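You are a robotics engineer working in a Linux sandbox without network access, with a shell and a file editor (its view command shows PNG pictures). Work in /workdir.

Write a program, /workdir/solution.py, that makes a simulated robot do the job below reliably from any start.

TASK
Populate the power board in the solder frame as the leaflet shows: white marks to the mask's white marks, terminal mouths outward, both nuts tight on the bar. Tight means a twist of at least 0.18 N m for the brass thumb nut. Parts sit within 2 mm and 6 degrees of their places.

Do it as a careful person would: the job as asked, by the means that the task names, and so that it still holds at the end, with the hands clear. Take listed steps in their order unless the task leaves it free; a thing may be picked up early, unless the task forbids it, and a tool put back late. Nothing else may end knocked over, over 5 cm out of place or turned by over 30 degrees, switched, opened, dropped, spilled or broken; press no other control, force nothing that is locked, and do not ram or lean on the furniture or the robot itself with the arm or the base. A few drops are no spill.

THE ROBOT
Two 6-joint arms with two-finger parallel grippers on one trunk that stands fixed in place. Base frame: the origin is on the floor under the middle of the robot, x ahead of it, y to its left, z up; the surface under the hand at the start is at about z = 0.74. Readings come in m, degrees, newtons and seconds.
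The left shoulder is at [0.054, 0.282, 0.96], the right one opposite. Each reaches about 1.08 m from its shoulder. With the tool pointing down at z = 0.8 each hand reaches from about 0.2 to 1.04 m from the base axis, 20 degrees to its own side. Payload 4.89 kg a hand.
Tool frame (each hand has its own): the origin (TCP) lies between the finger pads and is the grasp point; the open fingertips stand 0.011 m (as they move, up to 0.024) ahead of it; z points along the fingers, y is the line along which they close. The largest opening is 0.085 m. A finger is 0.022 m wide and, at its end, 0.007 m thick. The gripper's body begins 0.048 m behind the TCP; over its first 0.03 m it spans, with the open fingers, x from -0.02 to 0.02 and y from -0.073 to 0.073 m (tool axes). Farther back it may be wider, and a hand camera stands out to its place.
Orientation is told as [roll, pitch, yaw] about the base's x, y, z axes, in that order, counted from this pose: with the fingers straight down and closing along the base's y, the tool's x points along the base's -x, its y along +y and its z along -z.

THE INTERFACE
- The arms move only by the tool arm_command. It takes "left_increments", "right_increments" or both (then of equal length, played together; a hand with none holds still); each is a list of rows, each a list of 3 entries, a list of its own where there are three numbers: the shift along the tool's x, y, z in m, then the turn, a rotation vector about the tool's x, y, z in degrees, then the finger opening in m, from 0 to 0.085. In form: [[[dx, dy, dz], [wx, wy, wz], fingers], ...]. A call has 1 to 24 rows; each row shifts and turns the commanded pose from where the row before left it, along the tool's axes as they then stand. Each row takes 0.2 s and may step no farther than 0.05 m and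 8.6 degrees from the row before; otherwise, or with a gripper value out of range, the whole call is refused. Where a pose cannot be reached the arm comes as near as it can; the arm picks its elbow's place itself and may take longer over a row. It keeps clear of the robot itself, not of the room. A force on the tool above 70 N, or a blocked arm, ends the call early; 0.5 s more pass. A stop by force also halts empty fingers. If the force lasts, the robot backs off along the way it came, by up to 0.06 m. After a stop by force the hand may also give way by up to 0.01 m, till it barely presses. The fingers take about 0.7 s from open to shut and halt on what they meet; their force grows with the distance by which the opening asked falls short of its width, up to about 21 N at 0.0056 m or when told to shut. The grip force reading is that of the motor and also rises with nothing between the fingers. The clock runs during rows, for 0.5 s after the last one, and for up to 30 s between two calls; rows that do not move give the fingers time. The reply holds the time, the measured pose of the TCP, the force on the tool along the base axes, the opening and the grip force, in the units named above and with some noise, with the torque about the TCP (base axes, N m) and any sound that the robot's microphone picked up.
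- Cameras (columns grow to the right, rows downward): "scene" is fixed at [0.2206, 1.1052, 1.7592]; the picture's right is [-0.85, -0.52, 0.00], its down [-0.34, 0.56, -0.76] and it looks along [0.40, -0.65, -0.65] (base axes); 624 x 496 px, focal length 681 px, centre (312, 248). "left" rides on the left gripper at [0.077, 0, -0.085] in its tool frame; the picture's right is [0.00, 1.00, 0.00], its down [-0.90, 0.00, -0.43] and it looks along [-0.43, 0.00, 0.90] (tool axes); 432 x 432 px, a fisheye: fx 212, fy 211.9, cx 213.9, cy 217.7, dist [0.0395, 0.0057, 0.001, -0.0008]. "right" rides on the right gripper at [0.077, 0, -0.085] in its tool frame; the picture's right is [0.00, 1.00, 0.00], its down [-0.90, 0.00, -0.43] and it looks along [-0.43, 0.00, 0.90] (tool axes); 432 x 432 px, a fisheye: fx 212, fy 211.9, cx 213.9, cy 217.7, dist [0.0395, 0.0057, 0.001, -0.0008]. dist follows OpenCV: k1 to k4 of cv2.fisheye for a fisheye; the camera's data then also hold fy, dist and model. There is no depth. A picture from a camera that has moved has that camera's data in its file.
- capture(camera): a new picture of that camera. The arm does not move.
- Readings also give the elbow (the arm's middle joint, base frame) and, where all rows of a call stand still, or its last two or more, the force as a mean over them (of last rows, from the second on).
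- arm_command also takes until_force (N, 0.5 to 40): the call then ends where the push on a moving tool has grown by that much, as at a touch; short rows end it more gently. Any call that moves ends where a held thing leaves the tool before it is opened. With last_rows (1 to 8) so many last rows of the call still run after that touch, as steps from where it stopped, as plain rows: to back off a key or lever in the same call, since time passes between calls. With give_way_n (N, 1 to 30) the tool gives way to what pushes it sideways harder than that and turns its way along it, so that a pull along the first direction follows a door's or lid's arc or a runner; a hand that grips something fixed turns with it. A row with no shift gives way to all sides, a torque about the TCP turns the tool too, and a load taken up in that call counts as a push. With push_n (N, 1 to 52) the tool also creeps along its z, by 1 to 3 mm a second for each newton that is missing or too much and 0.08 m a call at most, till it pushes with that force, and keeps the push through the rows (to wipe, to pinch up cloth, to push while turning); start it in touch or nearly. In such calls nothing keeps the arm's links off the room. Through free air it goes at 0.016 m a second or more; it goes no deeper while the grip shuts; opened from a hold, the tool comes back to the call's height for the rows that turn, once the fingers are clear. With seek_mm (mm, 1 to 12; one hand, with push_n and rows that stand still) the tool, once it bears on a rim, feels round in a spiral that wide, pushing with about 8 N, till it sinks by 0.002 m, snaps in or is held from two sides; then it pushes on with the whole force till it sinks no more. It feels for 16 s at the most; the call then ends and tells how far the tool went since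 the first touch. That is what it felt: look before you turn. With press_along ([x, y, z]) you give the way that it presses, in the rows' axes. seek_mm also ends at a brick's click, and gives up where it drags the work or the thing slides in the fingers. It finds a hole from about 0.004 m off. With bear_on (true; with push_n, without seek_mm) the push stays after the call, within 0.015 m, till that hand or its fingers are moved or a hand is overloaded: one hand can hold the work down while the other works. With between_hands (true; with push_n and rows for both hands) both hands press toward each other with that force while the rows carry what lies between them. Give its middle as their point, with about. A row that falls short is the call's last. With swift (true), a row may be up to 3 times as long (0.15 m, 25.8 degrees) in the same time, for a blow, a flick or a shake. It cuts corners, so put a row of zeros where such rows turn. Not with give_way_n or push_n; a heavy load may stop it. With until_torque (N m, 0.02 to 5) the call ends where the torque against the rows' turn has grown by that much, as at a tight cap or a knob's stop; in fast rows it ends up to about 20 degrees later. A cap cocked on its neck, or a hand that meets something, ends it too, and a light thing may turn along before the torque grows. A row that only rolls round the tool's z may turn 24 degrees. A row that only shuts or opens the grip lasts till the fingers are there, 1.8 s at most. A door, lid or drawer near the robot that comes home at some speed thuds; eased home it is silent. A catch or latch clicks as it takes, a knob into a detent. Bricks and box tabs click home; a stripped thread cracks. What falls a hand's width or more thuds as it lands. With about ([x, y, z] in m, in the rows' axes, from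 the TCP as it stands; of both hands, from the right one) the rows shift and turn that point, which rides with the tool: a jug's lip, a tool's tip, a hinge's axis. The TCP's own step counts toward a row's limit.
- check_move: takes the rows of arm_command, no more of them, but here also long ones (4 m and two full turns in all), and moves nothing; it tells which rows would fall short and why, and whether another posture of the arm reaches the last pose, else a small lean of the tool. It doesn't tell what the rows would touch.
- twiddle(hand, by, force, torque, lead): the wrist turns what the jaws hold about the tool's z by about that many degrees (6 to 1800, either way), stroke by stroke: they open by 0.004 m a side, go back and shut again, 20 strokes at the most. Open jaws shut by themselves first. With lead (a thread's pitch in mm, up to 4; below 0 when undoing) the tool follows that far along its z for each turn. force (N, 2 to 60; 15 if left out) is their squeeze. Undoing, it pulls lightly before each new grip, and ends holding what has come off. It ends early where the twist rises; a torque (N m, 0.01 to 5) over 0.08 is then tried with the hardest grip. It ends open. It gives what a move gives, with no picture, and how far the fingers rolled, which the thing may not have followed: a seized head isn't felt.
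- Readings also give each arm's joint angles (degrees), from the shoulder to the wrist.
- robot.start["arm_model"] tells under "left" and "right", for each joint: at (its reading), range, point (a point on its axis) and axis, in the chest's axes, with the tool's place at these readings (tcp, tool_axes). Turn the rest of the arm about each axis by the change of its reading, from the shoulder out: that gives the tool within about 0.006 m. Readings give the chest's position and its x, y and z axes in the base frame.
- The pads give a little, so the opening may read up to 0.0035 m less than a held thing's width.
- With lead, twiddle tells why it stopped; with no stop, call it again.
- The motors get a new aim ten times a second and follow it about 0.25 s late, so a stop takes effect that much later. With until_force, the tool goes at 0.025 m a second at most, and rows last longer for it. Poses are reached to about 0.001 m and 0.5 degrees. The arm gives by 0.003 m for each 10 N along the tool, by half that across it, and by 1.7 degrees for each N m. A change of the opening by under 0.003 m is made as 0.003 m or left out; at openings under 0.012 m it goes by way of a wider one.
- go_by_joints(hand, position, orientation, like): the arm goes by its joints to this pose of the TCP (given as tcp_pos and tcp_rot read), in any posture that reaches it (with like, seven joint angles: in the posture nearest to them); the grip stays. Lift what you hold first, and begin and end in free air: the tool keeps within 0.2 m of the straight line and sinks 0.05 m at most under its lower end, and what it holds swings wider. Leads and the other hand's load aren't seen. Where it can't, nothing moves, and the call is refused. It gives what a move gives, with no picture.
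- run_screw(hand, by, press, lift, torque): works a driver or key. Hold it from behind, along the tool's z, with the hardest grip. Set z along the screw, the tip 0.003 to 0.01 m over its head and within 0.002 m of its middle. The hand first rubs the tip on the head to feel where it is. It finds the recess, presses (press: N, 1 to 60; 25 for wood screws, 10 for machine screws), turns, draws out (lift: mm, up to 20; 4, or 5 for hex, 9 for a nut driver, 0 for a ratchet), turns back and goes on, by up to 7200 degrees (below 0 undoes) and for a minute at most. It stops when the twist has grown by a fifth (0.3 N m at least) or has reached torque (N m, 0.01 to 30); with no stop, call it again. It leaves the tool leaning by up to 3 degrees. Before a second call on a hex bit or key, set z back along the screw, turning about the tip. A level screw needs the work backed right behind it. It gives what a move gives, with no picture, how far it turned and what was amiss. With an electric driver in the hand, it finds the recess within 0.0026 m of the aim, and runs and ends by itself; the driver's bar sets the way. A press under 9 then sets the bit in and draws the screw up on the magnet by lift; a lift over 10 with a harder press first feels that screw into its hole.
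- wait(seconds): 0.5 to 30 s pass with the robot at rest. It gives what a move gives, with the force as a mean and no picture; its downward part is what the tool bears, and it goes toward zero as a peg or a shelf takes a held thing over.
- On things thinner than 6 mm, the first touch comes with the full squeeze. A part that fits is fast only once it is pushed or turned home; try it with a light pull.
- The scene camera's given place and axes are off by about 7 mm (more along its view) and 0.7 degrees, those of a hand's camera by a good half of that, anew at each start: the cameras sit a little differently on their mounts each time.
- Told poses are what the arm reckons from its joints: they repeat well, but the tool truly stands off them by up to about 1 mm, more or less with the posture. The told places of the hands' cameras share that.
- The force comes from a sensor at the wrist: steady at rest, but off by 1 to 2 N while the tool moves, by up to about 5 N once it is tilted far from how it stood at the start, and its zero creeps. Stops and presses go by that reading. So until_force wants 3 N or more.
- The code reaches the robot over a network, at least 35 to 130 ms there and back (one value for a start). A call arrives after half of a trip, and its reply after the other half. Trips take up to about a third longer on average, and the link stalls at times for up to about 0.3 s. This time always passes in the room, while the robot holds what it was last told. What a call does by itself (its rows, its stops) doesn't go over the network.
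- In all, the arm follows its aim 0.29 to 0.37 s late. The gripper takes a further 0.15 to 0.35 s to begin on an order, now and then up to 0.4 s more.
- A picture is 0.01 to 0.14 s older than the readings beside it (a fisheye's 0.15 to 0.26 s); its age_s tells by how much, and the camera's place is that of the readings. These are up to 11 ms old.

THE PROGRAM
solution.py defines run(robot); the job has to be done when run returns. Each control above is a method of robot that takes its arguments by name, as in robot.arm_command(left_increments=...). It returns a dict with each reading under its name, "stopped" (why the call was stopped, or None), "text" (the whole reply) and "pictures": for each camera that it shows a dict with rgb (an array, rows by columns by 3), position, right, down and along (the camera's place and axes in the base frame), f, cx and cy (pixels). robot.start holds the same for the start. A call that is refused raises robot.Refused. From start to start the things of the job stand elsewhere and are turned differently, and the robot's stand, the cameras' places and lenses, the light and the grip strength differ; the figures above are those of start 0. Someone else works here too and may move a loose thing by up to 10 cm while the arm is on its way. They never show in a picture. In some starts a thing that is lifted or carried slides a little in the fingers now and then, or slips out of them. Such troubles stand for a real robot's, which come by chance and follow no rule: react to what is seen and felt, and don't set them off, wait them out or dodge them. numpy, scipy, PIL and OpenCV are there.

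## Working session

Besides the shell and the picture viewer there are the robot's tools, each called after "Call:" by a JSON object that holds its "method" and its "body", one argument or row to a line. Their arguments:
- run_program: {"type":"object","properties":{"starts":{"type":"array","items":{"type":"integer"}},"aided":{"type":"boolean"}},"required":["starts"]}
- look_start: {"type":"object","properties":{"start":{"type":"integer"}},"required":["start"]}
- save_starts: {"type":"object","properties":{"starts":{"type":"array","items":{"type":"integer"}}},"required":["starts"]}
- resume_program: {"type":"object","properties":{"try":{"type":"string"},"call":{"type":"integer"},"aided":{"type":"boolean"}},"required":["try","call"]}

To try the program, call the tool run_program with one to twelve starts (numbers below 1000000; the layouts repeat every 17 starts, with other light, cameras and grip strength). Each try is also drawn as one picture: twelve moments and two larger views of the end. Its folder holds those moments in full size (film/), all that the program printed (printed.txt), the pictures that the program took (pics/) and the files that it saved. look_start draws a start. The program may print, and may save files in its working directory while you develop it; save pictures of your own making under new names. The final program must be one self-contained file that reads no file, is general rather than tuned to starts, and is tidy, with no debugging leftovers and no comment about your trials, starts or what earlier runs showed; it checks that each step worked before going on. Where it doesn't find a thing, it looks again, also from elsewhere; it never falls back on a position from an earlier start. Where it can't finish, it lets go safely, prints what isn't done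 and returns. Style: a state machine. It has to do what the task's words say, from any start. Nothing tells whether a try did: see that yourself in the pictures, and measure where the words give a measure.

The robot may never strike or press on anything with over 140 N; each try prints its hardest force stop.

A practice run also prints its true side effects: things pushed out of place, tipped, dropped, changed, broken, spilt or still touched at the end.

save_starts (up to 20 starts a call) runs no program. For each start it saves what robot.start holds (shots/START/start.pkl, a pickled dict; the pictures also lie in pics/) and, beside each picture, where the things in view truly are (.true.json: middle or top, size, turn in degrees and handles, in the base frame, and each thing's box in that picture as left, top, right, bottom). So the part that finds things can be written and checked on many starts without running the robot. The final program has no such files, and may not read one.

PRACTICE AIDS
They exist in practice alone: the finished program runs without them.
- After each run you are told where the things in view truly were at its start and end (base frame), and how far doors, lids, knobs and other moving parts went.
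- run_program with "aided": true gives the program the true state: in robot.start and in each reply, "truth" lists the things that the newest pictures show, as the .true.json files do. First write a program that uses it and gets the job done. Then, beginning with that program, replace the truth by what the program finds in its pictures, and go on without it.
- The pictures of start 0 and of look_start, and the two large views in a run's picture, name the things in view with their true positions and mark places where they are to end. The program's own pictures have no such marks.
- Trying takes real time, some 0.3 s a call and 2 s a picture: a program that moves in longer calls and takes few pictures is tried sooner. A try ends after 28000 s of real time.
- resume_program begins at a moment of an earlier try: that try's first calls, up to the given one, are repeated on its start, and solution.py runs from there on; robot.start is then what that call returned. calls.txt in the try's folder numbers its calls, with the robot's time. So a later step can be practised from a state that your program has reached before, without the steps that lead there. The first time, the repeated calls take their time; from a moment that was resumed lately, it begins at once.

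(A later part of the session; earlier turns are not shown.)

```bash
cd /workdir && cat src/f_world.py src/g_arm.py
```

```text
# ---------------------------------------------------------------- what is known of the table

ROUGH, FINE, SEATED = 4 * MM, 0.8 * MM, 0.2 * MM
FARTHEST = 1.1
HEIGHTS = (0.0, 0.012, 0.024, 0.036, 0.048)
LARGE = {FRAME: 1, BOARD: 1, MASK: 1, BAR: 1, FOAM: 2}


class Thing:
    """One thing on the table; doubt is how far off its pose may be, seat its pose in the frame once it is put in."""

    def __init__(self, kind, T, doubt=ROUGH):
        self.kind, self.T, self.doubt = kind, T, doubt
        self.seat, self.merit, self.sureness = None, 1.0, 0.0

    @property
    def at(self):
        return self.T[:3, 3]

    def bodies(self):
        return [put(self.T, solid) for solid in self.kind.solids]

    def distance(self, point):
        """How far its outline, seen from above, is from a point (below 0 inside)."""
        rim = put(self.T, self.kind.corners)[:, :2].astype(np.float32)
        return -cv2.pointPolygonTest(rim[hull_order(rim)], tuple(np.float64(point[:2])), True)

    def covers(self, point):
        """Is the point under this plate?"""
        return self.distance(point) < 0 and put(inv(self.T), point)[2] < 0


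def level(T, height):
    return flat(T[0, 3], T[1, 3], TABLE + height, yaw_of(T))


def views_of(point, views, count=4):
    """The nearest views that show this point."""
    shown = [view for view in views if view.clear(view.project(np.array([point])))[0]
             and unit(point - view.eye) @ view.T[:3, 2] > 0.6]
    return sorted(shown, key=lambda view: np.linalg.norm(view.eye - point))[:count]


def fit_mount(T, views):
    """From one camera's views of the frame near T: the share of edges that agree, its pose, the camera's correction."""
    def fit(start):
        x, share = fit_outline(views, FRAME.edges, lambda x, k: start @ twist(x),
                               [0.005, 0.005, 0.0002, 0.001, 0.001, 0.03] + [0.004] * 3 + [0.01] * 3,
                               (12, 8, 5, 3, 2, 1.5), lambda x: twist(x[6:]))
        return share, level(start @ twist(x), 0.0), twist(x[6:])

    fits = [fit(start) for start in T @ FRAME.turns]
    for way in range(0, 360, 60):
        if max(share for share, _, _ in fits) < 0.72:
            fits += [fit(shift(0.008 * around(float(way))) @ start) for start in T @ FRAME.turns]
    return max(fits, key=lambda item: item[0])


class World:
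    def __init__(self):
        self.things = []
        self.table = np.ones(CHART_SHAPE, bool)
        self.leaflet = shift(9, 0, 0)

    def all(self, kind):
        return [thing for thing in self.things if thing.kind is kind]

    def loose_parts(self):
        return [thing for thing in self.things if thing.kind in PARTS and thing.seat is None]

    @property
    def frame(self):
        return self.all(FRAME)[0]

    def fit_frame(self, views, rough=False):
        """Refit the frame, by its mask once that is in, and carry along what sits in it; False if it is not there."""
        guide = next((mask for mask in self.all(MASK) if mask.seat is not None), self.frame)
        seat = np.eye(4) if guide.seat is None else guide.seat
        guide.T = level(guide.T, seat[2, 3])
        if self.fit_large(guide, views, rough) < 0.5:
            return False
        self.move_frame(guide.T @ inv(seat))
        return True

    def move_frame(self, T):
        self.frame.T = T
        for thing in self.things:
            if thing.seat is not None:
                thing.T = T @ thing.seat

    def heights(self, things):
        """A chart of the height of these things' tops."""
        image = np.zeros(CHART_SHAPE, np.float32)
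        for body in sorted((body for thing in things for body in thing.bodies()), key=lambda body: body[:, 2].max()):
            paint(image, np.eye(4), body, float(body[:, 2].max() - TABLE))
        return image

    def ground(self):
        """A chart of the height of the plates that a part may lie on."""
        image = self.heights([thing for thing in self.things if thing.kind in LARGE])
        return cv2.morphologyEx(np.minimum(image, MASK_TOP * MM), cv2.MORPH_OPEN, disc(0.006))

    def leaflet_room(self, points):
        """How far points are from the leaning leaflet."""
        p = put(inv(self.leaflet), points)
        return np.maximum.reduce([abs(p[..., 0]) - LEAFLET_WIDTH * MM / 2, p[..., 2] - LEAFLET_HEIGHT * MM,
                                  p[..., 2] * LEAFLET_RUN / LEAFLET_HEIGHT - p[..., 1]])

    def unhidden(self, views, point, skip=None):
        """The views, with all that may stand between the camera and a small thing at this point marked as blocked."""
        walls = []
        for thing in self.things:
            if thing is not skip and thing.distance(point) < 0.07:
                for body in thing.bodies():
                    planes = ConvexHull(body).equations
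                    walls.append((body, planes[np.argmax(planes @ [*point, 1])]))
        return [view.without([body for body, wall in walls if wall @ [*view.eye, 1] < 0]) for view in views]

    def uncovered(self, views, large):
        """The views, with all that stands higher than a large thing's plate marked as blocked."""
        plate = TABLE if large.kind is FRAME else large.bodies()[0][:, 2].max()
        bodies = [body for thing in self.things if thing is not large and large.distance(thing.at) < 0.05
                  for body in thing.bodies() if body[:, 2].max() > plate]
        return [view.without(bodies) for view in views]

    def map_table(self, views):
        """Find the foot of the leaflet, and the cells of the chart that are table top in front of it."""
        bare = cv2.morphologyEx((chart(views, 0.0, "table") > 0).astype(np.uint8), cv2.MORPH_OPEN, disc(0.002))
        _, labels, stats, _ = cv2.connectedComponentsWithStats(cv2.morphologyEx(bare, cv2.MORPH_CLOSE, disc(0.006)))
        top = labels == 1 + np.argmax(stats[1:, cv2.CC_STAT_AREA])
        self.table = cv2.fillConvexPoly(np.zeros_like(bare), cv2.convexHull(cv2.findNonZero(bare * top)), 1)
        white = np.where(self.table, chart(views, 0.0, "white"), -1).astype(np.float32)
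        T, score = match_shape(white, [slab(LEAFLET_WIDTH, 24, 0, 1, (0, 12)) * MM],
                               [slab(LEAFLET_WIDTH + 50, 36, 0, 1, (0, 6)) * MM], np.arange(-130, -49, 2))
        if score > 0.25:
            self.leaflet = T
        self.table = (self.table > 0) & (self.leaflet_room(chart_points(0.0)) > 0.002)

    def fit_large(self, thing, views, rough=False):
        """Fit a large thing that lies level; returns the share of its edges that agree."""
        views = self.uncovered(views, thing)
        play, reaches_px = (0.005, (8, 5, 3, 2, 1.5)) if rough else (0.002, (4, 3, 2, 1.5))
        T, share = refine(thing.kind, thing.T, views, (play, play, 0.0005), (0.003, 0.003, 0.03), reaches_px)
        if share >= 0.5:
            thing.T = T
        return share

    def fit_leaning(self, thing, views, play, lean, reaches_px):
        """A pose of a large thing that is free to lean, but not to roll, and the share of its edges that agree."""
        spread = [play] * 3 + [0.003 if thing.kind is BAR else lean, lean, lean]
        x, share = fit_outline(self.uncovered(views, thing), thing.kind.edges, lambda x, k: thing.T @ twist(x),
                               spread, reaches_px)
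        return thing.T @ twist(x), share

    def fit_loose(self, thing, views):
        """Fit a large thing that may lie on something or on its side; returns the share of its edges that agree."""
        kind, start, fits = thing.kind, thing.T, []
        for rest in kind.rests:
            thing.T = start @ rest
            share = self.fit_large(thing, views, True)
            T, free_share = self.fit_leaning(thing, views, 0.006, 0.08, (12, 8, 5, 3, 2, 1.5))
            T, share = (T, free_share) if free_share > max(share + 0.08, 0.5) else (thing.T, share)
            fits.append((share + 0.5 * sum(cue.judge(views, T @ kind.turns) for cue in kind.cues).max(), share, T))
        _, share, thing.T = max(fits, key=itemgetter(0))
        return share

    def in_window(self, thing):
        """Does a part reach down into the mask?"""
        return thing.kind in PARTS and put(thing.T, np.vstack(thing.kind.solids))[:, 2].min() < TABLE + 16 * MM and any(
            mask.seat is not None and mask.distance(thing.at) < -0.008 for mask in self.all(MASK))

    def tray_of(self, thing):
        """The foam tray that a part's leads may stick in, or None."""
        tips = np.vstack([put(T, thing.kind.tips) for T in thing.T @ thing.kind.turns])
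        tips = tips[tips[:, 2] > TABLE + 3 * MM]
        return next((tray for tray in self.all(FOAM) if tray.distance(thing.at) < 0
                     and inside(tray.bodies()[0], tips, 1.5 * MM).any()), None)

    def outline_views(self, views, thing):
        """The views, with all that may hide a part's outline marked as blocked."""
        views, sunk = self.unhidden(views, thing.at, thing), put(thing.T, np.vstack(thing.kind.solids))
        sunk[:, 2] = np.minimum(sunk[:, 2], TABLE + (MASK_TOP - 1) * MM)
        return [view.without([sunk], 0) for view in views] if self.in_window(thing) else views

    def confirm(self, thing, view):
        """Is the thing still where it was seen? Its place is set right by this one view."""
        views = self.uncovered([view], thing) if thing.kind in LARGE else self.unhidden([view], thing.at, thing)
        T, share = refine(thing.kind, thing.T, views, (MM, MM, 0.3 * MM), (0.005, 0.005, 0.02))
        looks = 0.1 if thing.kind in LARGE else likeness(thing.kind, T, views)[0]
        if share + 0.2 * looks < 0.52 or looks < 0.05 or outline_gap(thing.kind, T, thing.T) > 3.5 * MM:
            return False
        thing.T = T
        return True

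    def fit_sunk(self, thing, views, askew=False):
        """Fit a part that stands in a window or on a post, or may hang there askew; False if it is not there."""
        kind, outlines = thing.kind, self.outline_views(views, thing)
        T, share = refine(kind, thing.T, outlines, (0.3 * MM, 0.3 * MM, 2 * MM), 0.02, (6, 4, 3, 2, 1.5))
        leans = [(0, 0)] + [(12, way) for way in range(0, 360, 60)]
        for lift, (lean, way) in product((3, 7) if askew and share < 0.6 else (), leans):
            start = nudged(thing.T, np.r_[0, 0, lift * MM, np.radians(lean) * around(float(way))])
            other, more = refine(kind, start, outlines, 2 * MM, 0.1)
            T, share = (other, more - 0.12) if more - 0.12 > share else (T, share)
        if share < (0.45 if len(views) == 1 else 0.37) or likeness(kind, T, outlines).mean() < 0:
            return False
        views, trust = self.unhidden(views, thing.at, thing), 0.3 * (kind is TERMINAL and not askew)
        thing.T, thing.sureness = (T, 9.0) if kind is NUT else orient(kind, T, views, trust)
        return True

    def misplacement(self, thing, seat, views):
        """How far (m) the views show the thing beside or above this pose in the frame, and by how many degrees
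        turned; None if they don't show it there."""
        kind = thing.kind
        thing.T = self.frame.T @ seat
        self.fit_frame(views)
        goal = thing.T = self.frame.T @ seat
        if kind in LARGE:
            T, share = self.fit_leaning(thing, views, 1.5 * MM, 0.02, (6, 4, 3, 2, 1.5))
            if share < 0.35:
                return None
            thing.T, thing.sureness = T, 9.0
        elif not self.fit_sunk(thing, views):
            return None
        off = put(thing.T, kind.solids[0]) - put(goal, kind.solids[0]) if kind in LARGE else [thing.at - goal[:3, 3]]
        return (max(np.linalg.norm(np.mean(off, 0)[:2]), np.max(off, 0)[2] - MM),
                min(angle_between(thing.T @ turn(Z, yaw), goal) for yaw in kind.alike))

    def find_large(self, kind, views, heights=(0.0,)):
        """Look for the things of a large kind on the whole table, lying at about one of these heights."""
        self.things = [thing for thing in self.things if thing.kind is not kind]
        charts = [np.where(self.table, chart(views, height + kind.solids[0][:, 2].max() - kind.bottom, kind.colour), -1)
                  .astype(np.float32) for height in heights]
        fit = self.fit_loose if len(heights) > 1 else partial(self.fit_large, rough=True)
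        for _ in range(LARGE[kind]):
            rivals = []
            for height, evidence in zip(heights, charts):
                T, score = match_flat(kind, evidence)
                near = views_of(T[:3, 3], views) or views
                for half in kind.turns if score >= 0.25 else ():
                    thing = Thing(kind, raised(T, height) @ half)
                    rivals.append((fit(thing, near) - 0.05 * (height > 0), thing, near))
            if rivals:
                _, thing, near = max(rivals, key=lambda rival: rival[0])
                thing.T = orient(kind, thing.T, near)[0]
                self.things.append(thing)
                paint(charts[0], thing.T, kind.corners, -1.0)

    def fit_part(self, thing, views):
        """Refit a part where it was last seen; False if the pictures do not all show it there."""
        views = self.outline_views(views_of(thing.at, views, 5), thing)
        if not views:
            return True
        T, share = refine(thing.kind, thing.T, views, thing.doubt + MM, 60 * thing.doubt, (3, 2, 1.5))
        looks = likeness(thing.kind, T, views).min()
        if share + 0.2 * looks < 0.57 or looks < 0.15:
            return False
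        thing.T = T
        return True

    def has_room(self, kind, T, ground):
        """Can a part be at this pose without sinking into the ground or into what is known to stand there?"""
        corners, at = np.vstack(kind.solids), T[:3, 3]
        near = [thing for thing in self.things if thing.distance(at) < 0.02 and (thing.kind in LARGE or thing.doubt < ROUGH)]
        return (put(T, corners)[:, 2].min() > TABLE + cv2.erode(ground, disc(0.006))[chart_cells(at)] - 0.012
                and not any(thing.kind in (BOARD, MASK) and thing.covers(at) for thing in near)
                and not any(inside(body, at[None], MM)[0] or inside(body, put(T, 0.5 * corners), -2 * MM).any()
                            for thing in near for body in thing.bodies()[thing.kind is MASK:]))

    def identify(self, colour, point, views, doubt):
        """The part of this colour that best explains what shows near a point, or None."""
        views = views_of(point, views)
        if len(views) < 2:
            return None
        views_at = partial(self.unhidden, views)
        ground = self.ground()
        levels = [float(image[chart_cells(point)]) for image in (ground, cv2.dilate(ground, disc(0.016)))]
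        fits = [(*locate_part(kind, views_at, point, *levels), kind) for kind in PARTS
                if kind.shades[0] == colour or kind in (PURPLE, TERMINAL, NUT) and colour == "black"]
        T, merit, kind = max(fits, key=lambda fit: fit[1])
        if merit < (1.0 if doubt == FINE else 0.92) or not self.has_room(kind, T, ground):
< truncated lines 283-313 >
...            thing = self.identify(colour.split()[0], point, views, doubt)
                    self.things += [thing] if thing else []

    def suspect(self, kind, views, centre, radius):
        """Take the plainest patches of a kind's colour that nothing explains for such parts, until a closer look."""
        for point in self.spots(views, kind.colour, centre, radius, 0.3)[:3]:
            if all(thing.distance(point) > 0.004 for thing in self.things if thing.kind in PARTS):
                self.things.append(Thing(kind, shift(point)))
                self.things[-1].merit = 0.5

    def renew(self, views, centre, close):
        """Bring the loose things near a point up to date from close-ups of it."""
        for tray in self.all(FOAM):
            if tray.distance(centre) < 0.04:
                tray.doubt = FINE if self.fit_large(tray, views, True) >= 0.5 else ROUGH
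        for thing in self.loose_parts():
            if np.linalg.norm((thing.at - centre)[:2]) < close and not (thing.doubt == FINE and self.fit_part(thing, views)):
                self.things.remove(thing)
        self.find_parts(views, centre, close + 0.07, close + 0.01)


class Relief:
    """For each height near a place: how far each spot is from the things that stand that high."""

    STEP, HALF, FAR = 0.5 * MM, 320, 12 * MM

    def __init__(self, world, centre, skip=None):
        self.world, self.corner = world, centre[:2] - self.HALF * self.STEP
        blocks = sorted(((body[:, 2].max() + thing.doubt + MM, body, thing.doubt) for thing in world.things
                         if thing is not skip and thing.distance(centre) < 0.17 for body in thing.bodies()),
                        key=lambda item: -item[0])
        layers = [np.full((2 * self.HALF,) * 2, self.FAR, np.float16)]
        for _, body, doubt in blocks:
            cells = ((body[:, :2] - self.corner) / self.STEP)[:, ::-1]
            free = np.ones(layers[0].shape, np.uint8)
            cv2.fillPoly(free, [np.round(cells[hull_order(cells)] * 8).astype(np.int32)], 0, shift=3)
            room = cv2.distanceTransform(free, cv2.DIST_L2, 5) * self.STEP - doubt
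            layers.append(np.minimum(layers[-1], np.minimum(room, self.FAR).astype(np.float16)))
        self.layers = np.array(layers + [-layers[0]])
        self.depths = -np.array([top for top, _, _ in blocks] + [TABLE + 0.8 * MM])

    def room(self, tools, points):
        """For a stack of tool poses, the least room beside these points of the tool."""
        p = points.astype(np.float32) @ tools[:, :3, :3].transpose(0, 2, 1).astype(np.float32)
        p += tools[:, None, :3, 3]
        cells = np.clip((p[..., :2] - self.corner) / self.STEP + 0.5, 0, 2 * self.HALF - 1).astype(np.int32)
        room = self.layers[np.searchsorted(self.depths, -p[..., 2]), cells[..., 0], cells[..., 1]].min(1)
        return np.minimum(room, self.world.leaflet_room(p[:, ::3]).min(1) - 0.008)

# ---------------------------------------------------------------- moving an arm

SAFE, LOW = TABLE + 0.072, TABLE + 0.064
ROW_STEP, ROW_TURN, ROWS = 0.046, 8.2, 24


def heading_of(side, T):
    across = posture(side, T)["across"] * [1, 1 if side == "left" else -1, 1]
    return np.degrees(np.arctan2(-across[0], across[1]))


def wrist_rotation(side, heading, nod, swing, roll):
    """The tool's rotation for these joint values (the inverse of posture)."""
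    across = around(heading + 90.0)
    nod, swing, roll = np.radians([nod, swing, roll])
    link = around(float(heading)) * np.cos(nod) + Z * np.sin(nod)
    z = np.cross(across, link) * np.cos(swing) + across * np.sin(swing)
    x = -link * np.cos(roll) + np.cross(z, link) * np.sin(roll)
    mirror = np.array([1, 1 if side == "left" else -1, 1])
    return axes(np.cross(z * mirror, x * mirror), z * mirror)[:3, :3]


def gaze(target, yaw, tilt, distance, aside=0.0):
    """The tool pose from which its camera has the target just clear of the fingers, or aside of them."""
    camera = (turn(Z, yaw) @ turn(Y, -tilt))[:3, :3] @ HAND_DOWN @ LENS_AXES
    return pose(camera, target - distance * camera @ unit(np.array([aside, -0.12, 1]))) @ inv(pose(LENS_AXES, LENS))


def within_reach(side, T, spare=0.004):
    """The pose (or stack of poses), drawn in toward the shoulder as far as the arm needs."""
    T = T.copy()
    hip = HIP * [1, 1 if side == "left" else -1, 1]
    for _ in range(3):
        q = posture(side, T)
        T[..., :3, 3] -= unit((q["centre"] - hip) * [1, 1, 0]) * np.maximum(spare - q["spare"], 0)[..., None]
    return T


def squared(kind, T):
    """A thing's pose in the tool's frame as the shutting pads leave it: flat between them and in their middle."""
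    y = T[1, :3]
    closing, solid = max(kind.faces + kind.ends, key=lambda face: abs(face[0] @ y))
    closing = unit(y * [1, 1, 0]) if kind.round and not closing[2] else closing * np.sign(closing @ y)
    middle = (solid.max(0) + solid.min(0)) / 2
    rot = cv2.Rodrigues(np.cross(T[:3, :3] @ closing, Y))[0] @ T[:3, :3]
    return pose(rot, put(T, middle) * [1, 0, 1] - rot @ middle)


class Setback(Exception):
    """A move went otherwise than planned."""


class Dropped(Setback):
    """The held thing has left the fingers."""


class Arm:
    """One arm with its gripper and camera. held is the thing in its fingers and grip that thing's pose in the tool."""

    def __init__(self, robot, side, world):
        self.robot, self.side, self.world = robot, side, world
        self.rest = tool_pose([0.55, 0.48 if side == "left" else -0.48, 1.0], [0, 0, 0])
        self.opening, self.held, self.grip, self.width = WIDEST, None, None, 0.0
        self.mount, self.cast, self.blur, self.lenses = np.eye(4), None, 8, []
        self.partner = None
        self.note(robot.start)
        self.aim = self.T

    def note(self, reply):
        key = self.side + "_"
        self.T = tool_pose(reply[key + "tcp_pos"], reply[key + "tcp_rot"])
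        self.force = np.array(reply[key + "contact_force"])
        self.torque = np.array(reply[key + "wrist_torque"])
        self.gap = reply[key + "finger_gap"]
        if self.held:
            self.held.T = self.T @ self.grip

    def torque_about(self, point):
        """The torque on the tool about the upright through a point."""
        return (self.torque + np.cross(self.T[:3, 3] - point, self.force))[2]

    def send(self, poses, still=0, **options):
        """Go through these poses; returns why the robot ended the move early, if it did.

        The next move starts from the pose that was reached, unless the fingers may have drawn the tool aside.
        """
        rows, last, stopped = [], self.aim, None
        for T in poses:
            step = inv(last) @ T
            rows.append([step[:3, 3].tolist(), np.degrees(cv2.Rodrigues(step[:3, :3])[0].ravel()).tolist(),
                         self.opening])
            last = T
        rows += [[[0.0] * 3, [0.0] * 3, self.opening]] * still
        while rows and not stopped:
            reply = self.robot.arm_command(**{self.side + "_increments": rows[:ROWS]}, **options)
            rows, stopped = rows[ROWS:], reply["stopped"]
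            self.note(reply)
        if stopped or len(poses) and (self.opening or self.held):
            last = self.T if stopped or apart(last, self.T) > 2 * MM else between(last, self.T, 0.7)
        self.aim = last
        if self.held and self.gap < self.width - 5 * MM:
            raise Dropped(f"the {self.held.kind.name} slipped out")
        if stopped and (not options or "blocked" in stopped):
            raise Setback(stopped)
        return stopped

    def follow(self, corners, step=ROW_STEP, **options):
        poses, last = [], self.aim
        for T in corners:
            n = int(max(apart(last, T) / step, angle_between(last, T) / ROW_TURN)) + 1
            poses += [between(last, T, (k + 1) / n) for k in range(n)]
            last = T
        return self.send(poses, **options)

    def feel(self, goal, force=4.0):
        """Go straight to the goal, ever more slowly, until a touch; returns how far short of it the tool stopped."""
        start, length = self.aim, max(apart(self.aim, goal), MM)
        left = np.r_[np.arange(0, 0.012, 0.002), np.arange(0.012, 0.2, 0.005)]
        shares = 1 - left[left < length][::-1] / length
        if angle_between(start, goal) * shares[0] > ROW_TURN or angle_between(start, goal) > ROW_TURN * length / 0.005:
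            raise Setback("the tool is turned too far from its aim")
        self.send([between(start, goal, share) for share in shares], still=1, until_force=force)
        return float((goal[:3, 3] - self.T[:3, 3]) @ unit(goal[:3, 3] - start[:3, 3]))

    def spin(self, poses, **options):
        """Go through poses that lie 10 degrees apart round the upright; a pure roll may take them two at a time."""
        if abs(poses[0][2, 2]) > 0.9999:
            return self.send([poses[0], *poses[len(poses) % 2 + 1::2]], **options)
        return self.send([poses[0]] + [between(a, b, share) for a, b in zip(poses, poses[1:]) for share in (0.5, 1)],
                         **options)

    def fingers(self, opening):
        self.opening = float(np.clip(opening, 0, WIDEST))
        self.send([], still=2)

    def shut(self, thing, width):
        """Shut the fingers on a thing; False if they do not meet its width."""
        self.fingers(0.0)
        if not width - 4 * MM < self.gap < width + 1.5 * MM:
            return False
        self.held, self.grip, self.width = thing, squared(thing.kind, inv(self.T) @ thing.T), width
        return True

    def let_go(self, play=4 * MM):
        self.held = None
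        self.fingers(self.width + play)

    def corners(self):
        load = [put(self.grip, self.held.kind.corners)] if self.held else []
        return np.vstack(gripper_pieces(self.gap) + gripper_pieces(self.gap if load else self.opening) + load)

    def lifted(self, T, floor=SAFE):
        """The pose, raised until the wrist, the gripper and its load are above the floor."""
        lowest = min(put(T, self.corners())[:, 2].min(), posture(self.side, T)["underside"])
        return within_reach(self.side, raised(T, max(floor - lowest, 0)))

    def travel(self, goal, floor=SAFE, still=2):
        """Up, across above the floor within the wrist's range and clear of the leaflet, and down to the goal."""
        start, end, corners = self.lifted(self.aim, floor), self.lifted(goal, floor), self.corners()
        joints = [np.array([heading_of(self.side, T)] + [posture(self.side, T)[k] for k in ("nod", "swing", "roll")])
                  for T in (start, end)]
        swing = joints[1] - joints[0]
        n = int(max(apart(start, end) / (0.85 * ROW_STEP), 1.1 * angle_between(start, end) / ROW_TURN,
                    1.1 * np.linalg.norm([*swing[1:3], swing[3] + swing[0]]) / ROW_TURN)) + 1
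        way = [start] * (apart(start, self.aim) > MM)
        for share in np.arange(1, n) / n:
            T = self.lifted(pose(wrist_rotation(self.side, *(joints[0] + share * swing)),
                                 between(start, end, share)[:3, 3]), floor)
            while self.world.leaflet_room(put(T, corners)).min() < 0.008:
                T = shift(-0.004 * self.world.leaflet[:3, 1]) @ T
            way.append(T)
        self.follow(way + [end] * (apart(end, goal) > MM) + [goal], still=still)
        if apart(self.T, goal) > 3 * MM or angle_between(self.T, goal) > 2:
            self.follow([goal], still=2)
        if apart(self.T, goal) > 4 * MM or angle_between(self.T, goal) > 3:
            raise Setback("the arm fell short")

    def back_off(self, distance):
        """Draw the tool back along its own axis."""
        self.follow([within_reach(self.side, self.aim @ shift(0, 0, -distance))], step=0.025, still=2)

    def rise(self, floor=SAFE):
        self.follow([within_reach(self.side, raised(self.aim, 0.025)), self.lifted(raised(self.aim, 0.025), floor)],
                    step=0.02, still=2)

    def park(self):
        if apart(self.T, self.rest) > 0.02:
            self.travel(self.rest, still=0)

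    def look(self):
        """A colour-balanced picture with both grippers marked as blocked."""
        view = View(self.robot.capture(camera=self.side)["pictures"][self.side], self.mount)
        self.lenses.append(inv(self.T) @ view.told)
        lens = np.mean(self.lenses, 0)
        view.tool = view.told @ inv(pose(Rotation.from_matrix(lens[:3, :3]).as_matrix(), lens[:3, 3]))
        view.arm, other = self, self.partner
        fingers = gripper_pieces(max(self.gap, self.width - MM) if self.held else self.gap)[:11]
        view = view.without([put(view.tool, piece) for piece in fingers], self.blur)
        if apart(other.T, self.T) < 0.3:
            view = view.without([put(other.T, piece) for piece in gripper_pieces(other.gap)], self.blur + 1)
        if self.cast is None:
            spots = view.project(block(np.arange(0.68, 0.95, 0.01), np.arange(-0.4, 0.6, 0.01), [TABLE]))
            colours = view.read(view.rgb, spots)[view.clear(spots)] + 1
            self.cast = view.table_tint(np.median(np.log(colours[:, ::2] / colours[:, 1:2]), 0), (0.05, 0.04, 0.03))[0]
        view.balance(self.cast)
        return view

    def fit_grip(self, views, wide=False, marks=True):
        """Refit how the held thing sits in the fingers, and with marks which way round; returns the share of its
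        edges that agree, and the offset at which the other arm's camera sees it."""
        kind, pivot = self.held.kind, shift(0, 0, tip_reach(self.width) - 0.006)
        spread = np.r_[1.5 * MM, 0.4 * MM, 1.5 * MM, 0.012, 0.07, 0.012, [0.8 * MM] * 3]
        views = [view.moved(self.T @ inv(view.tool)) if view.arm is self else view for view in views]

        def fit(grip, freedom=1.0):
            def place(x, k):
                return shift(x[6:] * (views[k].arm is not self)) @ self.T @ pivot @ twist(x) @ inv(pivot) @ grip

            x, share = fit_outline(views, kind.edges, place, spread * ([freedom] * 6 + [1] * 3), (4, 3, 2, 1.5))
            return share, pivot @ twist(x) @ inv(pivot) @ grip, x[6:]

        starts = [(0, 0, 0)] + wide * [(x, z, a) for x in (-4, 0, 4) for z in (-4, 0, 4, 8) for a in (-24, -12, 0, 12, 24)]
        fits = [fit(pivot @ shift(x * MM, 0, z * MM) @ turn(Y, a) @ inv(pivot) @ self.grip) for x, z, a in starts]
        loose = max(fits, key=lambda item: item[0] - 8 * outline_gap(kind, item[1], self.grip))
        firm = fit(self.grip, 0.06)
        share, grip, offset = firm if firm[0] > max(loose[0] - 0.08, 0.55) else loose
        if share > 0.45:
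            views = [view if view.arm is self else view.moved(shift(-offset)) for view in views]
            self.held.T = self.T @ grip
            if marks and kind in PARTS:
                self.held.T = orient(kind, self.held.T, views, 0.3 + min(self.held.sureness, 0.6))[0]
            self.grip = inv(self.T) @ self.held.T
        return share, offset
```

```bash
cd /workdir && cat src/h_grips.py
```

```text
# ---------------------------------------------------------------- choosing grips

NO_WAY = -99.0
PICK_PLAY, PLACE_PLAY, NUT_OPENING = 5 * MM, 2.5 * MM, 34 * MM


@lru_cache
def gripper_points(width, play):
    """Points on the edges of a gripper that stands open by play around a thing of this width."""
    points = []
    for k, piece in enumerate(gripper_pieces(width + play)):
        faces = ConvexHull(piece).simplices
        for a, b in {tuple(sorted(pair)) for pair in np.vstack([faces[:, :2], faces[:, 1:], faces[:, ::2]])}:
            if k < 2 and min(piece[a, 2], piece[b, 2]) < piece[:, 2].max() and np.any(piece[a, :2] != piece[b, :2]):
                continue
            step = 0.0025 if k < 4 else 0.008 if k < 11 else 0.02
            points.append(np.linspace(piece[a], piece[b], int(np.linalg.norm(piece[a] - piece[b]) / step) + 2))
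    points = np.vstack(points) + (tip_reach(width) - tip_reach(width + play)) * Z
    return points[np.unique(np.round(points / (1.2 * MM)), axis=0, return_index=True)[1]]


@lru_cache
def gripper_boxes(width):
    """Middles and half sizes of boxes that hold the gripper as it comes, shuts, opens and leaves."""
    boxes = []
    for k, (shut, wide) in enumerate(zip(gripper_pieces(width), gripper_pieces(width + 8 * MM))):
        both, margin = np.vstack([shut, wide, wide - 0.025 * Z]), (0.7 if k < 4 else 3) * MM
        boxes.append([(both.max(0) + both.min(0)) / 2, np.ptp(both, axis=0) / 2 + margin])
    return np.array(boxes, np.float32).transpose(1, 0, 2)


def grippers_clear(steps, width, other_width, count=None, spare=0.0):
    """For a stack of poses of one gripper in the frame of another: do their first pieces stay apart?"""
    def parted(R, t, mine, theirs):
        centres, sizes = theirs[0] @ R.transpose(0, 2, 1) + t[:, None], theirs[1] @ abs(R).transpose(0, 2, 1)
        return (abs(centres[:, None] - mine[0][:, None]) > sizes[:, None] + mine[1][:, None] + spare).any(3)

    a, b = gripper_boxes(width)[:, :count], gripper_boxes(other_width)[:, :count]
    R, t = steps[:, :3, :3].astype(np.float32), steps[:, :3, 3].astype(np.float32)
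    back = parted(R.transpose(0, 2, 1), -np.einsum("nij,ni->nj", R, t), b, a)
    return (parted(R, t, a, b) | back.transpose(0, 2, 1)).all((1, 2))


class Grips:
    """Ways to hold a thing: tool poses in its frame, the width between the pads, and how firm the hold is.

    With rake, the tool stands that far off the thing's middle, and the shutting fingers draw the thing in.
    """

    def __init__(self, tools, widths, merits, rake=0.0):
        self.tools, self.widths, self.merits, self.rake = np.array(tools), np.array(widths), np.array(merits), rake

    def __getitem__(self, chosen):
        return Grips(self.tools[chosen], self.widths[chosen], self.merits[chosen], self.rake)

    def raking(self, rake):
        return Grips(np.concatenate([self.tools @ shift(0, way * rake, 0) for way in (1, -1)]),
                     np.tile(self.widths, 2), np.tile(self.merits, 2), rake)


def contact_patch(solid, closing, up):
    """Points of the face that a pad bears on, moved to the solid's middle plane."""
    across, depth = np.cross(up, closing), solid @ closing
    face = solid[depth > depth.max() - 0.45 * MM] @ np.array([across, up]).T
    grid = block(np.arange(-24, 24.1), np.arange(-23.5, 40), [0])[:, :2] * MM + [face[:, 0].mean(), 0]
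    grid = grid[inside(face, grid, 0.2 * MM)]
    return grid[:, :1] * across + grid[:, 1:] * up + (depth.max() + depth.min()) / 2 * closing


def pad_depth(points, tools, width):
    """For a stack of tool poses: how far within the pads' outline these points lie."""
    p = np.einsum("npi,nij->npj", points - tools[:, None, :3, 3], tools[:, :3, :3])
    behind = tip_reach(width) - p[..., 2]
    return np.minimum.reduce([11 * MM - abs(p[..., 0]), behind, 37 * MM - behind])


def hold_merit(patch, tools, width):
    """For a stack of tool poses: how well the pads hold this patch against turning and pushing."""
    depth = pad_depth(patch, tools, width)
    weight = (depth > MM) + 1e-9
    middle = weight @ patch / weight.sum(1)[:, None]
    spread = np.sqrt(np.sum(weight * np.sum((patch - middle[:, None]) ** 2, 2), 1) / weight.sum(1))
    lever = np.linalg.norm((middle - patch.mean(0))[:, :2], axis=1)
    merit = np.minimum(spread / (4.5 * MM), 1) + 0.5 * np.minimum(depth.max(1) / (8 * MM), 1) - lever / (25 * MM)
    return np.where((depth.max(1) > 3.5 * MM) & (spread > 1.8 * MM), merit, NO_WAY)


@lru_cache
def grips_of(kind, endwise):
    """The grips on a kind's sides, or those on its top and its leads."""
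    tools, widths, merits, up = [], [], [], Y if endwise else Z
    tilts = range(-180, 180, 15) if kind in PARTS else range(-50, 51, 10)
    for closing, solid in kind.ends if endwise else kind.faces:
        width, patch = round(float(np.ptp(solid @ closing)), 4), contact_patch(solid, closing, up)
        width = next((known for known in set(widths) if abs(known - width) < 0.5 * MM), width)
        poses = []
        for tilt in tilts:
            T = axes(closing, -up, patch.mean(0)) @ turn(Y, tilt)
            first = put(inv(T), patch)[:, 2].min() - 0.5 * MM - tip_reach(width)
            poses += [T @ shift(aside * MM, 0, first + depth * MM)
                      for aside in range(-16, 17, 4) for depth in (5, 7.5, 10, 13, 16, 20, 25)]
        poses = np.array(poses)
        merit = hold_merit(patch, poses, width)
        if endwise:
            leads = np.array([[x, y, 0] for x, y in kind.leads]) * MM * (not kind.round)
            merit[pad_depth(leads, poses, width).max(1) < 2.5 * MM] = NO_WAY
        poses, merit = poses[merit > 0], merit[merit > 0]
        poses, merit = np.concatenate([poses, poses @ turn(Z, 180)]), np.tile(merit, 2)
        for other in kind.solids:
            if not inside(other, patch.mean(0)[None])[0]:
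                corners = np.vstack(gripper_pieces(width)) if kind in LARGE else gripper_points(width, 0.0)[::2]
                points = corners @ poses[:, :3, :3].transpose(0, 2, 1) + poses[:, None, :3, 3]
                clear = (points[..., 2].min(1) > other[:, 2].max() + 3 * MM if kind in LARGE
                         else ~inside(other, points, 0.2 * MM).any(1))
                poses, merit = poses[clear], merit[clear]
        tools, widths, merits = tools + list(poses), widths + [width] * len(poses), merits + list(merit)
    if kind.borders:
        tools = np.array(tools)
        stripe_shows = np.clip(1.5 * unit(tools[:, :2, :3] @ LENS)[:, 0], -1, 0) * (tools[:, 2, 2] < -0.55)
        merits = merits - 0.3 * stripe_shows - 0.15
    return all_round(Grips(tools, widths, merits)) if kind is BAR else Grips(tools, widths, merits)


def all_round(grips):
    """The grips on the bar's middle, and the like from its other sides and between its pads."""
    tips = grips.tools[:, :3, :3] @ (tip_reach(grips.widths[0]) * Z) + grips.tools[:, :3, 3]
    plain = grips[(abs(tips[:, 0]) < 3 * MM) & (grips.tools[:, 2, 2] < -0.85)]
    sets = [(grips, 0, 0)] + [(plain, x * MM, roll) for roll in (0, 90, 180, 270)
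                              for x in ((0, -50, 50) if roll else (-50, -35, 35, 50))]
    return Grips(np.concatenate([shift(x, 0, 0) @ turn(X, roll) @ some.tools for some, x, roll in sets]),
                 np.concatenate([some.widths - 6 * MM * (roll % 180 > 0) for some, _, roll in sets]),
                 np.concatenate([some.merits - 12 * abs(x) for some, x, _ in sets]))


def grips_for(thing, endwise=False):
    """The grips of its kind; on a round thing that lies, so turned that some of them close level."""
    grips, up = grips_of(thing.kind, endwise), thing.T[2, :3]
    if not thing.kind.borders or abs(up[2]) > 0.9:
        return grips
    return Grips(turn(Z, np.degrees(np.arctan2(up[1], up[0]))) @ grips.tools, grips.widths, grips.merits)


def last_resorts(thing):
    """Sets of grips for a part that no plain grip can take: by its ends, and raking it in."""
    sides, ends = grips_for(thing), [grips_for(thing, True)] if thing.kind.ends else []
    return ends + [grips.raking(rake * MM) for rake in (10, 19) for grips in [sides] + ends]


def ease(side, tools):
    """For a stack of tool poses: up to 0 the more easily the arm takes them, NO_WAY if it cannot."""
    q = posture(side, tools)
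    value = (np.minimum(q["spare"] / 0.03, 1) - 1) * 0.25 - (q["roll"] / 166) ** 4 * 0.2 - (q["swing"] / 72) ** 4 * 0.3
    return np.where(reaches(side, tools), value, NO_WAY)


def rate(side, T, grips, relief, play, enough):
    """How good each grip is for taking or leaving a thing at pose T; enough is the room that would do."""
    tools = T @ grips.tools
    tilt = np.degrees(np.arccos(np.clip(-tools[:, 2, 2], -1, 1)))
    value = np.full(len(tools), NO_WAY)
    k = np.flatnonzero(tilt < 56)
    value[k] = (grips.merits[k] - 0.8 * (tilt[k] / 45) ** 2 - 0.6 * abs(tools[k, 2, 1]) * (T[2, 2] < 0.9)
                + np.minimum(ease(side, tools[k]), ease(side, raised(tools[k], 0.03))))
    for width in np.unique(grips.widths):
        points = gripper_points(width, play)
        for sample in (points[points[:, 2] > points[:, 2].max() - MM], points[::7], points) if relief else ():
            k = np.flatnonzero((value > NO_WAY / 2) & (grips.widths == width))
            room = np.concatenate([relief.room(tools[part], sample) for part in np.array_split(k, len(k) // 800 + 1)])
            value[k] += np.where(room > 0, (np.minimum(room / enough, 1) - 1) * (sample is points), NO_WAY)
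    return value


def rate_pick(side, thing, grips, relief):
    """How good each grip is for taking a thing. Over a tray, the other hand must be able to hold that down."""
    value = np.min([rate(side, thing.T, grips, relief, PICK_PLAY + more, 4 * MM)
                    for more in {0.0, grips.rake, 2 * grips.rake}], 0)
    if relief.world.tray_of(thing):
        tools = thing.T @ grips.tools
        value[tools[:, 1, 2] * (1 if side == "left" else -1) > 0.2] = NO_WAY
        pin = plan_pin(relief.world, other_side(side), thing, tools[np.argmax(value)], grips.widths[np.argmax(value)])
        value += 4 * min(pin[1] - 0.5, 0) if pin else NO_WAY
    return value


def rate_place(side, goals, grips, relief, sink=1.2 * MM, play=PLACE_PLAY):
    """For each grip, the value of the best of these equally good goals, and which that is.

    sink and play are what is kept in hand for a grip that turns out deeper or wider than it was meant.
    """
    values = np.array([rate(side, raised(goal, -sink), grips, relief, play, 2 * MM) for goal in goals])
    return values.max(0), values.argmax(0)


def meeting(kind, left, right, station):
    """Given both tools' poses in a held thing's frame: its easiest pose over the station, or None."""
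    down, across = unit(left[:3, 2] + right[:3, 2]), unit(right[:3, 2] - left[:3, 2])
    poses = np.array([turn(Z, a) @ turn(Y, b) @ turn(X, c) @ axes(Y, -Z) @ inv(axes(across, down))
                      for a in (0, 20, -20, 40, -40) for b in (0, 20, -20, 40, -40) for c in (0, 15, -15)])
    corners = np.vstack([put(tool, np.vstack(gripper_pieces(0.04))) for tool in (left, right)] + [kind.corners])
    poses[:, :3, 3] = station
    poses[:, 2, 3] = SAFE - (poses[:, 2, :3] @ corners.T).min(1)
    value = -0.003 * np.array([angle_between(poses[0], T) for T in poses]) - 3 * (poses[:, 2, 3] - SAFE)
    for side, tool in zip(SIDES, (left, right)):
        value += np.minimum(ease(side, poses @ tool), ease(side, poses @ tool @ shift(0, 0, -0.09)))
    return poses[np.argmax(value)] if value.max() > NO_WAY / 2 else None


def spread_sample(values, count):
    """Indices of usable values: all of the best ones, and ever fewer of the rest."""
    order = np.argsort(-values)[:np.sum(values > NO_WAY / 2)]
    return order[np.unique((np.linspace(0, 1, count) ** 2 * (len(order) - 1)).astype(int))] if len(order) else order


def best_handover(kind, side, giving, give_values, taking, take_values, station, spare=0.0):
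    """The best pair of grips for passing a thing from this side's hand to the other: (value, give, take, pose)."""
    givers = spread_sample(give_values, 260)
    takers = spread_sample(take_values, 260 if len(givers) > 20 else 3000)
    a, b = (index.ravel() for index in np.meshgrid(givers, takers))
    facing = np.sum(giving.tools[a, :3, 2] * taking.tools[b, :3, 2], 1)
    value = give_values[a] + take_values[b] - 0.4 * facing ** 2
    order = np.argsort(-value)
    order = order[(facing[order] < 0.58) & (facing[order] > -0.72)]
    tries = 0
    for chunk in np.array_split(order, len(order) // 1500 + 1):
        steps = np.linalg.inv(giving.tools[a[chunk]]) @ taking.tools[b[chunk]]
        widths = np.c_[giving.widths[a[chunk]], taking.widths[b[chunk]]]
        clear = np.ones(len(chunk), bool)
        for pair in np.unique(widths, axis=0):
            for count in (4, None):
                k = clear & (widths == pair).all(1)
                clear[k] = grippers_clear(steps[k], *pair, count, spare)
        for k in chunk[clear]:
            tools = [giving.tools[a[k]], taking.tools[b[k]]]
            T, tries = meeting(kind, *(tools if side == "left" else tools[::-1]), station), tries + 1
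            if T is not None:
                return value[k], a[k], b[k], T
            if tries > 60:
                return None
    return None


def other_side(side):
    return SIDES[side == "left"]


def plan_carry(world, thing, grips, goals, station=None, sink=1.2 * MM):
    """The best first grip for bringing a thing to one of the goals: (value, side, grip), or None.

    With a station, the thing may be passed from hand to hand there.
    """
    here, there = Relief(world, thing.at, thing), Relief(world, goals[0][:3, 3], thing)
    picks = {side: rate_pick(side, thing, grips, here) for side in SIDES}
    places = {side: rate_place(side, goals, grips, there, sink)[0] for side in SIDES}
    plans = []
    for side in SIDES:
        direct = picks[side] + places[side]
        plans.append((direct.max(), side, np.argmax(direct)))
        if station is not None:
            pair = best_handover(thing.kind, side, grips, picks[side], grips, places[other_side(side)], station, MM)
            plans += [(pair[0] - 0.7, side, pair[1])] if pair else []
    value, side, k = max(plans)
    return (value, side, grips[[k]]) if value > NO_WAY / 2 else None


def open_space(world, skip):
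    """A chart of how far each cell is from the table's edge and from the things on it."""
    free = world.table.astype(np.uint8)
    for thing in world.things:
        if thing not in skip:
            paint(free, thing.T, thing.kind.corners, 0)
    return cv2.distanceTransform(free, cv2.DIST_L2, 5) * CHART_STEP


def middle_ground(world):
    """A chart that is up to 0 the better both arms reach a cell from above, and the farther it is from the edge."""
    beyond = sum(np.maximum(np.linalg.norm(CHART_GRID - HIP[:2] * [1, s], axis=-1) - 0.84, 0) for s in (1, -1))
    return 6 * (np.minimum(open_space(world, world.things) - 0.16, 0) - beyond)


def choose_station(world):
    """A place that both arms reach and where a part that slips lands on the table, off the frame."""
    points = chart_points(0.0)
    space = open_space(world, [thing for thing in world.things if thing.kind is not FRAME])
    value = np.minimum(space, 0.08) * 12 + middle_ground(world) - 2.5 * abs(points[..., 1])
    return points[np.unravel_index(np.argmax(value), CHART_SHAPE)]


def resting_spots(world, kind, lie, skip, count=1200):
    """Poses, turned from lie about the upright, at which a thing lies free; and how good each is."""
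    small, space = kind in PARTS, open_space(world, skip)
    corners = put(pose(lie[:3, :3]), kind.corners)
    rim = along_loop(corners[hull_order(corners[:, :2])] * [1, 1, 0], 0.008)[0]
    cells = chart_points(0.0)[::5, ::5][space[::5, ::5] > 0.008]
    liking = (middle_ground(world)[chart_cells(cells)] * (1 if small else 0.2)
              - np.linalg.norm((cells - lie[:3, 3])[:, :2], axis=1))
    turns = np.array([turn(Z, yaw) for yaw in range(0, 360, 30 if small else 15)])
    room = np.array([space[chart_cells(cells[:, None] + put(T, np.vstack([rim, rim * 0.7, rim * 0.35])))].min(1)
                     for T in turns])
    k, cell = np.nonzero(room > 0.005)
    values = np.minimum(room[k, cell] / (0.03 if small else 0.015), 1) + liking[cell]
    best = np.argsort(-values)[:count * 3:3]
    poses = turns[k[best]] @ lie
    poses[:, :3, 3] = cells[cell[best]] - corners[:, 2].min() * Z
    return poses, values[best]


def best_reach(side, poses, grips, values):
    """For a stack of poses of a thing: the best value that this arm gets there with one of these grips."""
    k = spread_sample(values, 40)
    tools = poses[:, None] @ grips.tools[k]
    return np.max(values[k] + ease(side, tools), 1, initial=NO_WAY)


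def plan_shift(world, thing, grips, goals=(), station=None, least=NO_WAY):
    """A free spot to put a thing down first, from which it can be brought to a goal with a value above the least:
    (spot, plan), or None."""
    here = Relief(world, thing.at, thing)
    picks = {side: rate_pick(side, thing, grips, here) for side in SIDES}
    if max(values.max() for values in picks.values()) < NO_WAY / 2:
        return None
    poses, values = resting_spots(world, thing.kind, thing.T, [thing] * (thing.kind in LARGE))
    values = values + np.maximum(*(best_reach(side, poses, grips, picks[side]) for side in SIDES))
    if goals and thing.kind in LARGE:
        there = Relief(world, goals[0][:3, 3], thing)
        ends = {side: rate_place(side, goals, grips, there)[0] for side in SIDES}
        values = values + np.maximum(*(best_reach(side, poses, grips, ends[side]) for side in SIDES))
    was, tried = thing.T, []
    for spot in poses[np.argsort(-values)[:np.sum(values > NO_WAY / 2)]]:
        if len(tried) < 6 and all(apart(spot, T) > 0.03 or angle_between(spot, T) > 40 for T in tried):
            tried.append(spot)
            plan, thing.T = plan_carry(world, thing, grips, [spot], sink=-MM), spot
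            onward = plan and goals and plan_carry(world, thing, grips_for(thing), goals, station)
            thing.T = was
            if plan and not goals or onward and onward[0] > least:
                return spot, plan
    return None


def plan_drag(world, thing):
    """How shut fingers that bear on a thing's top can draw it into the open: (side, tool pose, shift), or None."""
    relief, corners = Relief(world, thing.at, thing), put(thing.T, np.vstack(thing.kind.solids))
    rim = along_loop(corners[hull_order(corners[:, :2])] * [1, 1, 0], 0.004)[0] + thing.at[2] * Z
    top = np.r_[thing.at[:2], corners[np.linalg.norm((corners - thing.at)[:, :2], axis=1) < 0.04, 2].max()]
    hands = np.array([turn(Z, yaw) @ turn(Y, tilt) @ pose(HAND_DOWN) @ turn(Z, roll) @ shift(0, 0, -tip_reach(0.0))
                      for yaw in range(0, 360, 15) for tilt in (0, 15) for roll in (0, 90, 180, 270)])
    inland, plans = open_space(world, world.things), []
    for side, step in product(SIDES, 0.028 * around(np.arange(0.0, 360, 20))):
        rooms = relief.room(np.array([shift(share * step) for share in (0.25, 0.5, 0.75, 1)]), rim)
        tools = shift(top + 0.1 * step) @ hands
        room = np.minimum(*(relief.room(shift(share * step) @ tools, gripper_points(0.0, 0.0)) for share in (0, 1)))
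        value = np.where(room > 0, ease(side, tools) + 60 * np.minimum(room, 0.004) - 3 * tools[:, 2, 2], NO_WAY)
        if rooms.min() > 0 and inland[chart_cells(thing.at + step)] > 0.025 and value.max() > NO_WAY / 2:
            plans.append((value.max() + 30 * rooms.sum(), side, tools[np.argmax(value)], step))
    return max(plans, key=itemgetter(0))[1:] if plans else None


def plan_pin(world, side, thing, tool, width):
    """How this side's shut fingers hold down the tray of a part that the other hand's tool draws out:
    (tool pose, the share of its push that holds against the pull), or None."""
    tray = world.tray_of(thing)
    half = FOAM.corners.max(0)
    spots = block(*(np.linspace(-1, 1, n) * (size - 0.012) for n, size in zip((14, 9), half)), [half[2]])
    part = put(inv(tray.T), thing.at)
    levers = np.min([(half[:2] + way * spots[:, :2]) / np.maximum(half[:2] + way * part[:2], MM) for way in (1, -1)], (0, 2))
    hands = np.array([turn(Z, yaw) @ turn(Y, tilt) @ pose(HAND_DOWN) @ turn(Z, roll) @ shift(0, 0, -tip_reach(0.0))
                      for yaw in range(0, 360, 20) for tilt in (20, 35, 50) for roll in (0, 90, 180, 270)])
    tools = np.array([shift(spot) for spot in put(tray.T, spots)])[:, None] @ hands
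    wrists = [posture(arm, T)["centre"] for arm, T in ((side, tools), (other_side(side), tool))]
    apart_y = (wrists[0] - wrists[1])[..., 1] * (1 if side == "left" else -1)
    value = (np.log(np.minimum(levers, 0.7))[:, None] + 0.6 * tools[..., 2, 2] ** 2 + np.where(apart_y > 0.2, 0, NO_WAY)
             + np.minimum(ease(side, tools), ease(side, tools @ shift(0, 0, -0.08)))).ravel()
    best = np.argsort(-value)[:np.sum(value > NO_WAY / 2)]
    relief = Relief(world, tray.at, tray)
    for chunk in np.array_split(best, len(best) // 300 + 1):
        poses = tools.reshape(-1, 4, 4)[chunk]
        free = relief.room(poses, gripper_points(0.0, 0.0)) > 3 * MM
        for lift in (0.0, 0.03):
            free &= grippers_clear(inv(raised(tool, lift)) @ poses, width, 0.0, None, 0.008)
        if free.any():
            return poses[free][0], levers[chunk[free][0] // len(hands)]
    return None


def plan_stroke(world, side, nut):
    """The longest run of tool poses, 10 degrees apart, in which this arm can turn a nut clockwise on its stud."""
    relief, best = Relief(world, nut.at, nut), []
    for tilt in (0, 10, -10, 20, -20, 30, -30):
        grip = axes(Y, -Z) @ turn(Y, tilt) @ shift(0, 0, 3.5 * MM - tip_reach(0.025))
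        tools = np.array([flat(*nut.at, yaw_of(nut.T) - yaw) @ grip for yaw in range(0, 720, 10)])
        usable = reaches(side, raised(tools, -THREAD)) & reaches(side, raised(tools, 0.015))
        usable &= relief.room(raised(tools, -THREAD), gripper_points(0.025, NUT_OPENING - 0.025)) > 0
        roll, run = posture(side, tools)["roll"], []
        for k, T in enumerate(tools):
            run = run + [T] if usable[k] and (abs(roll[k] - roll[k - 1]) < 90 if run else k % 3 == 0) else []
            best = run if len(run) > len(best) + 3 * (tilt != 0) else best
    return np.array(best[:(len(best) - 1) // 3 * 3 + 1])


def choose_gazes(world, side, target, distance, count, facing=0 * Z):
    """Tool poses that show a point from well spread sides, in the order of the wrist's roll; and their worth."""
    choices = np.array(list(product(range(-180, 180, 20), (-25, -10, 5, 20, 32, 44), distance * np.array([1, 1.2, 1.5]),
                                    (-0.75, 0, 0.75))))
    tools = np.array([gaze(target, *choice) for choice in choices])
    points, rays = gripper_points(WIDEST, 0.0)[::3], unit(tools[:, :3, :3] @ LENS + tools[:, :3, 3] - target)
    value = (ease(side, tools) - abs(np.degrees(np.arccos(rays[:, 2])) - 38) / 45
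             - 1.2 * (choices[:, 2] / distance - 1) - 0.4 * abs(choices[:, 3]))
    low = (tools[:, 2, :3] @ points.T).min(1) + tools[:, 2, 3]
    value[(low < LOW) | (world.leaflet_room(points @ tools[:, :3, :3].transpose(0, 2, 1)
                                            + tools[:, None, :3, 3]).min(1) < 0.012)] = NO_WAY
    tops = world.heights([thing for thing in world.things if thing.kind in LARGE or thing.distance(target) > 0])
    sights = (target + block((-0.007, 0.007), (-0.007, 0.007), [0])[:, None, None]
              + rays[:, None] * np.arange(0.012, 0.08, 0.004)[:, None])
    value += 3 * rays @ facing - 2 * (tops[chart_cells(sights)] > sights[..., 2] - TABLE).any(2).mean(0)
    chosen, spread, worth = [], np.ones(len(tools)), 0.0
    while len(chosen) < count and value.max() > NO_WAY / 2:
        chosen.append(np.argmax(value + 2.2 * spread))
        worth += 3 + value[chosen[-1]] + 2.2 * spread[chosen[-1]]
        spread = np.minimum(spread, np.linalg.norm(rays - rays[chosen[-1]], axis=1) * (count / 3.3))
        value[chosen[-1]] = NO_WAY
    return sorted(tools[chosen], key=lambda T: posture(side, T)["roll"]), worth
```

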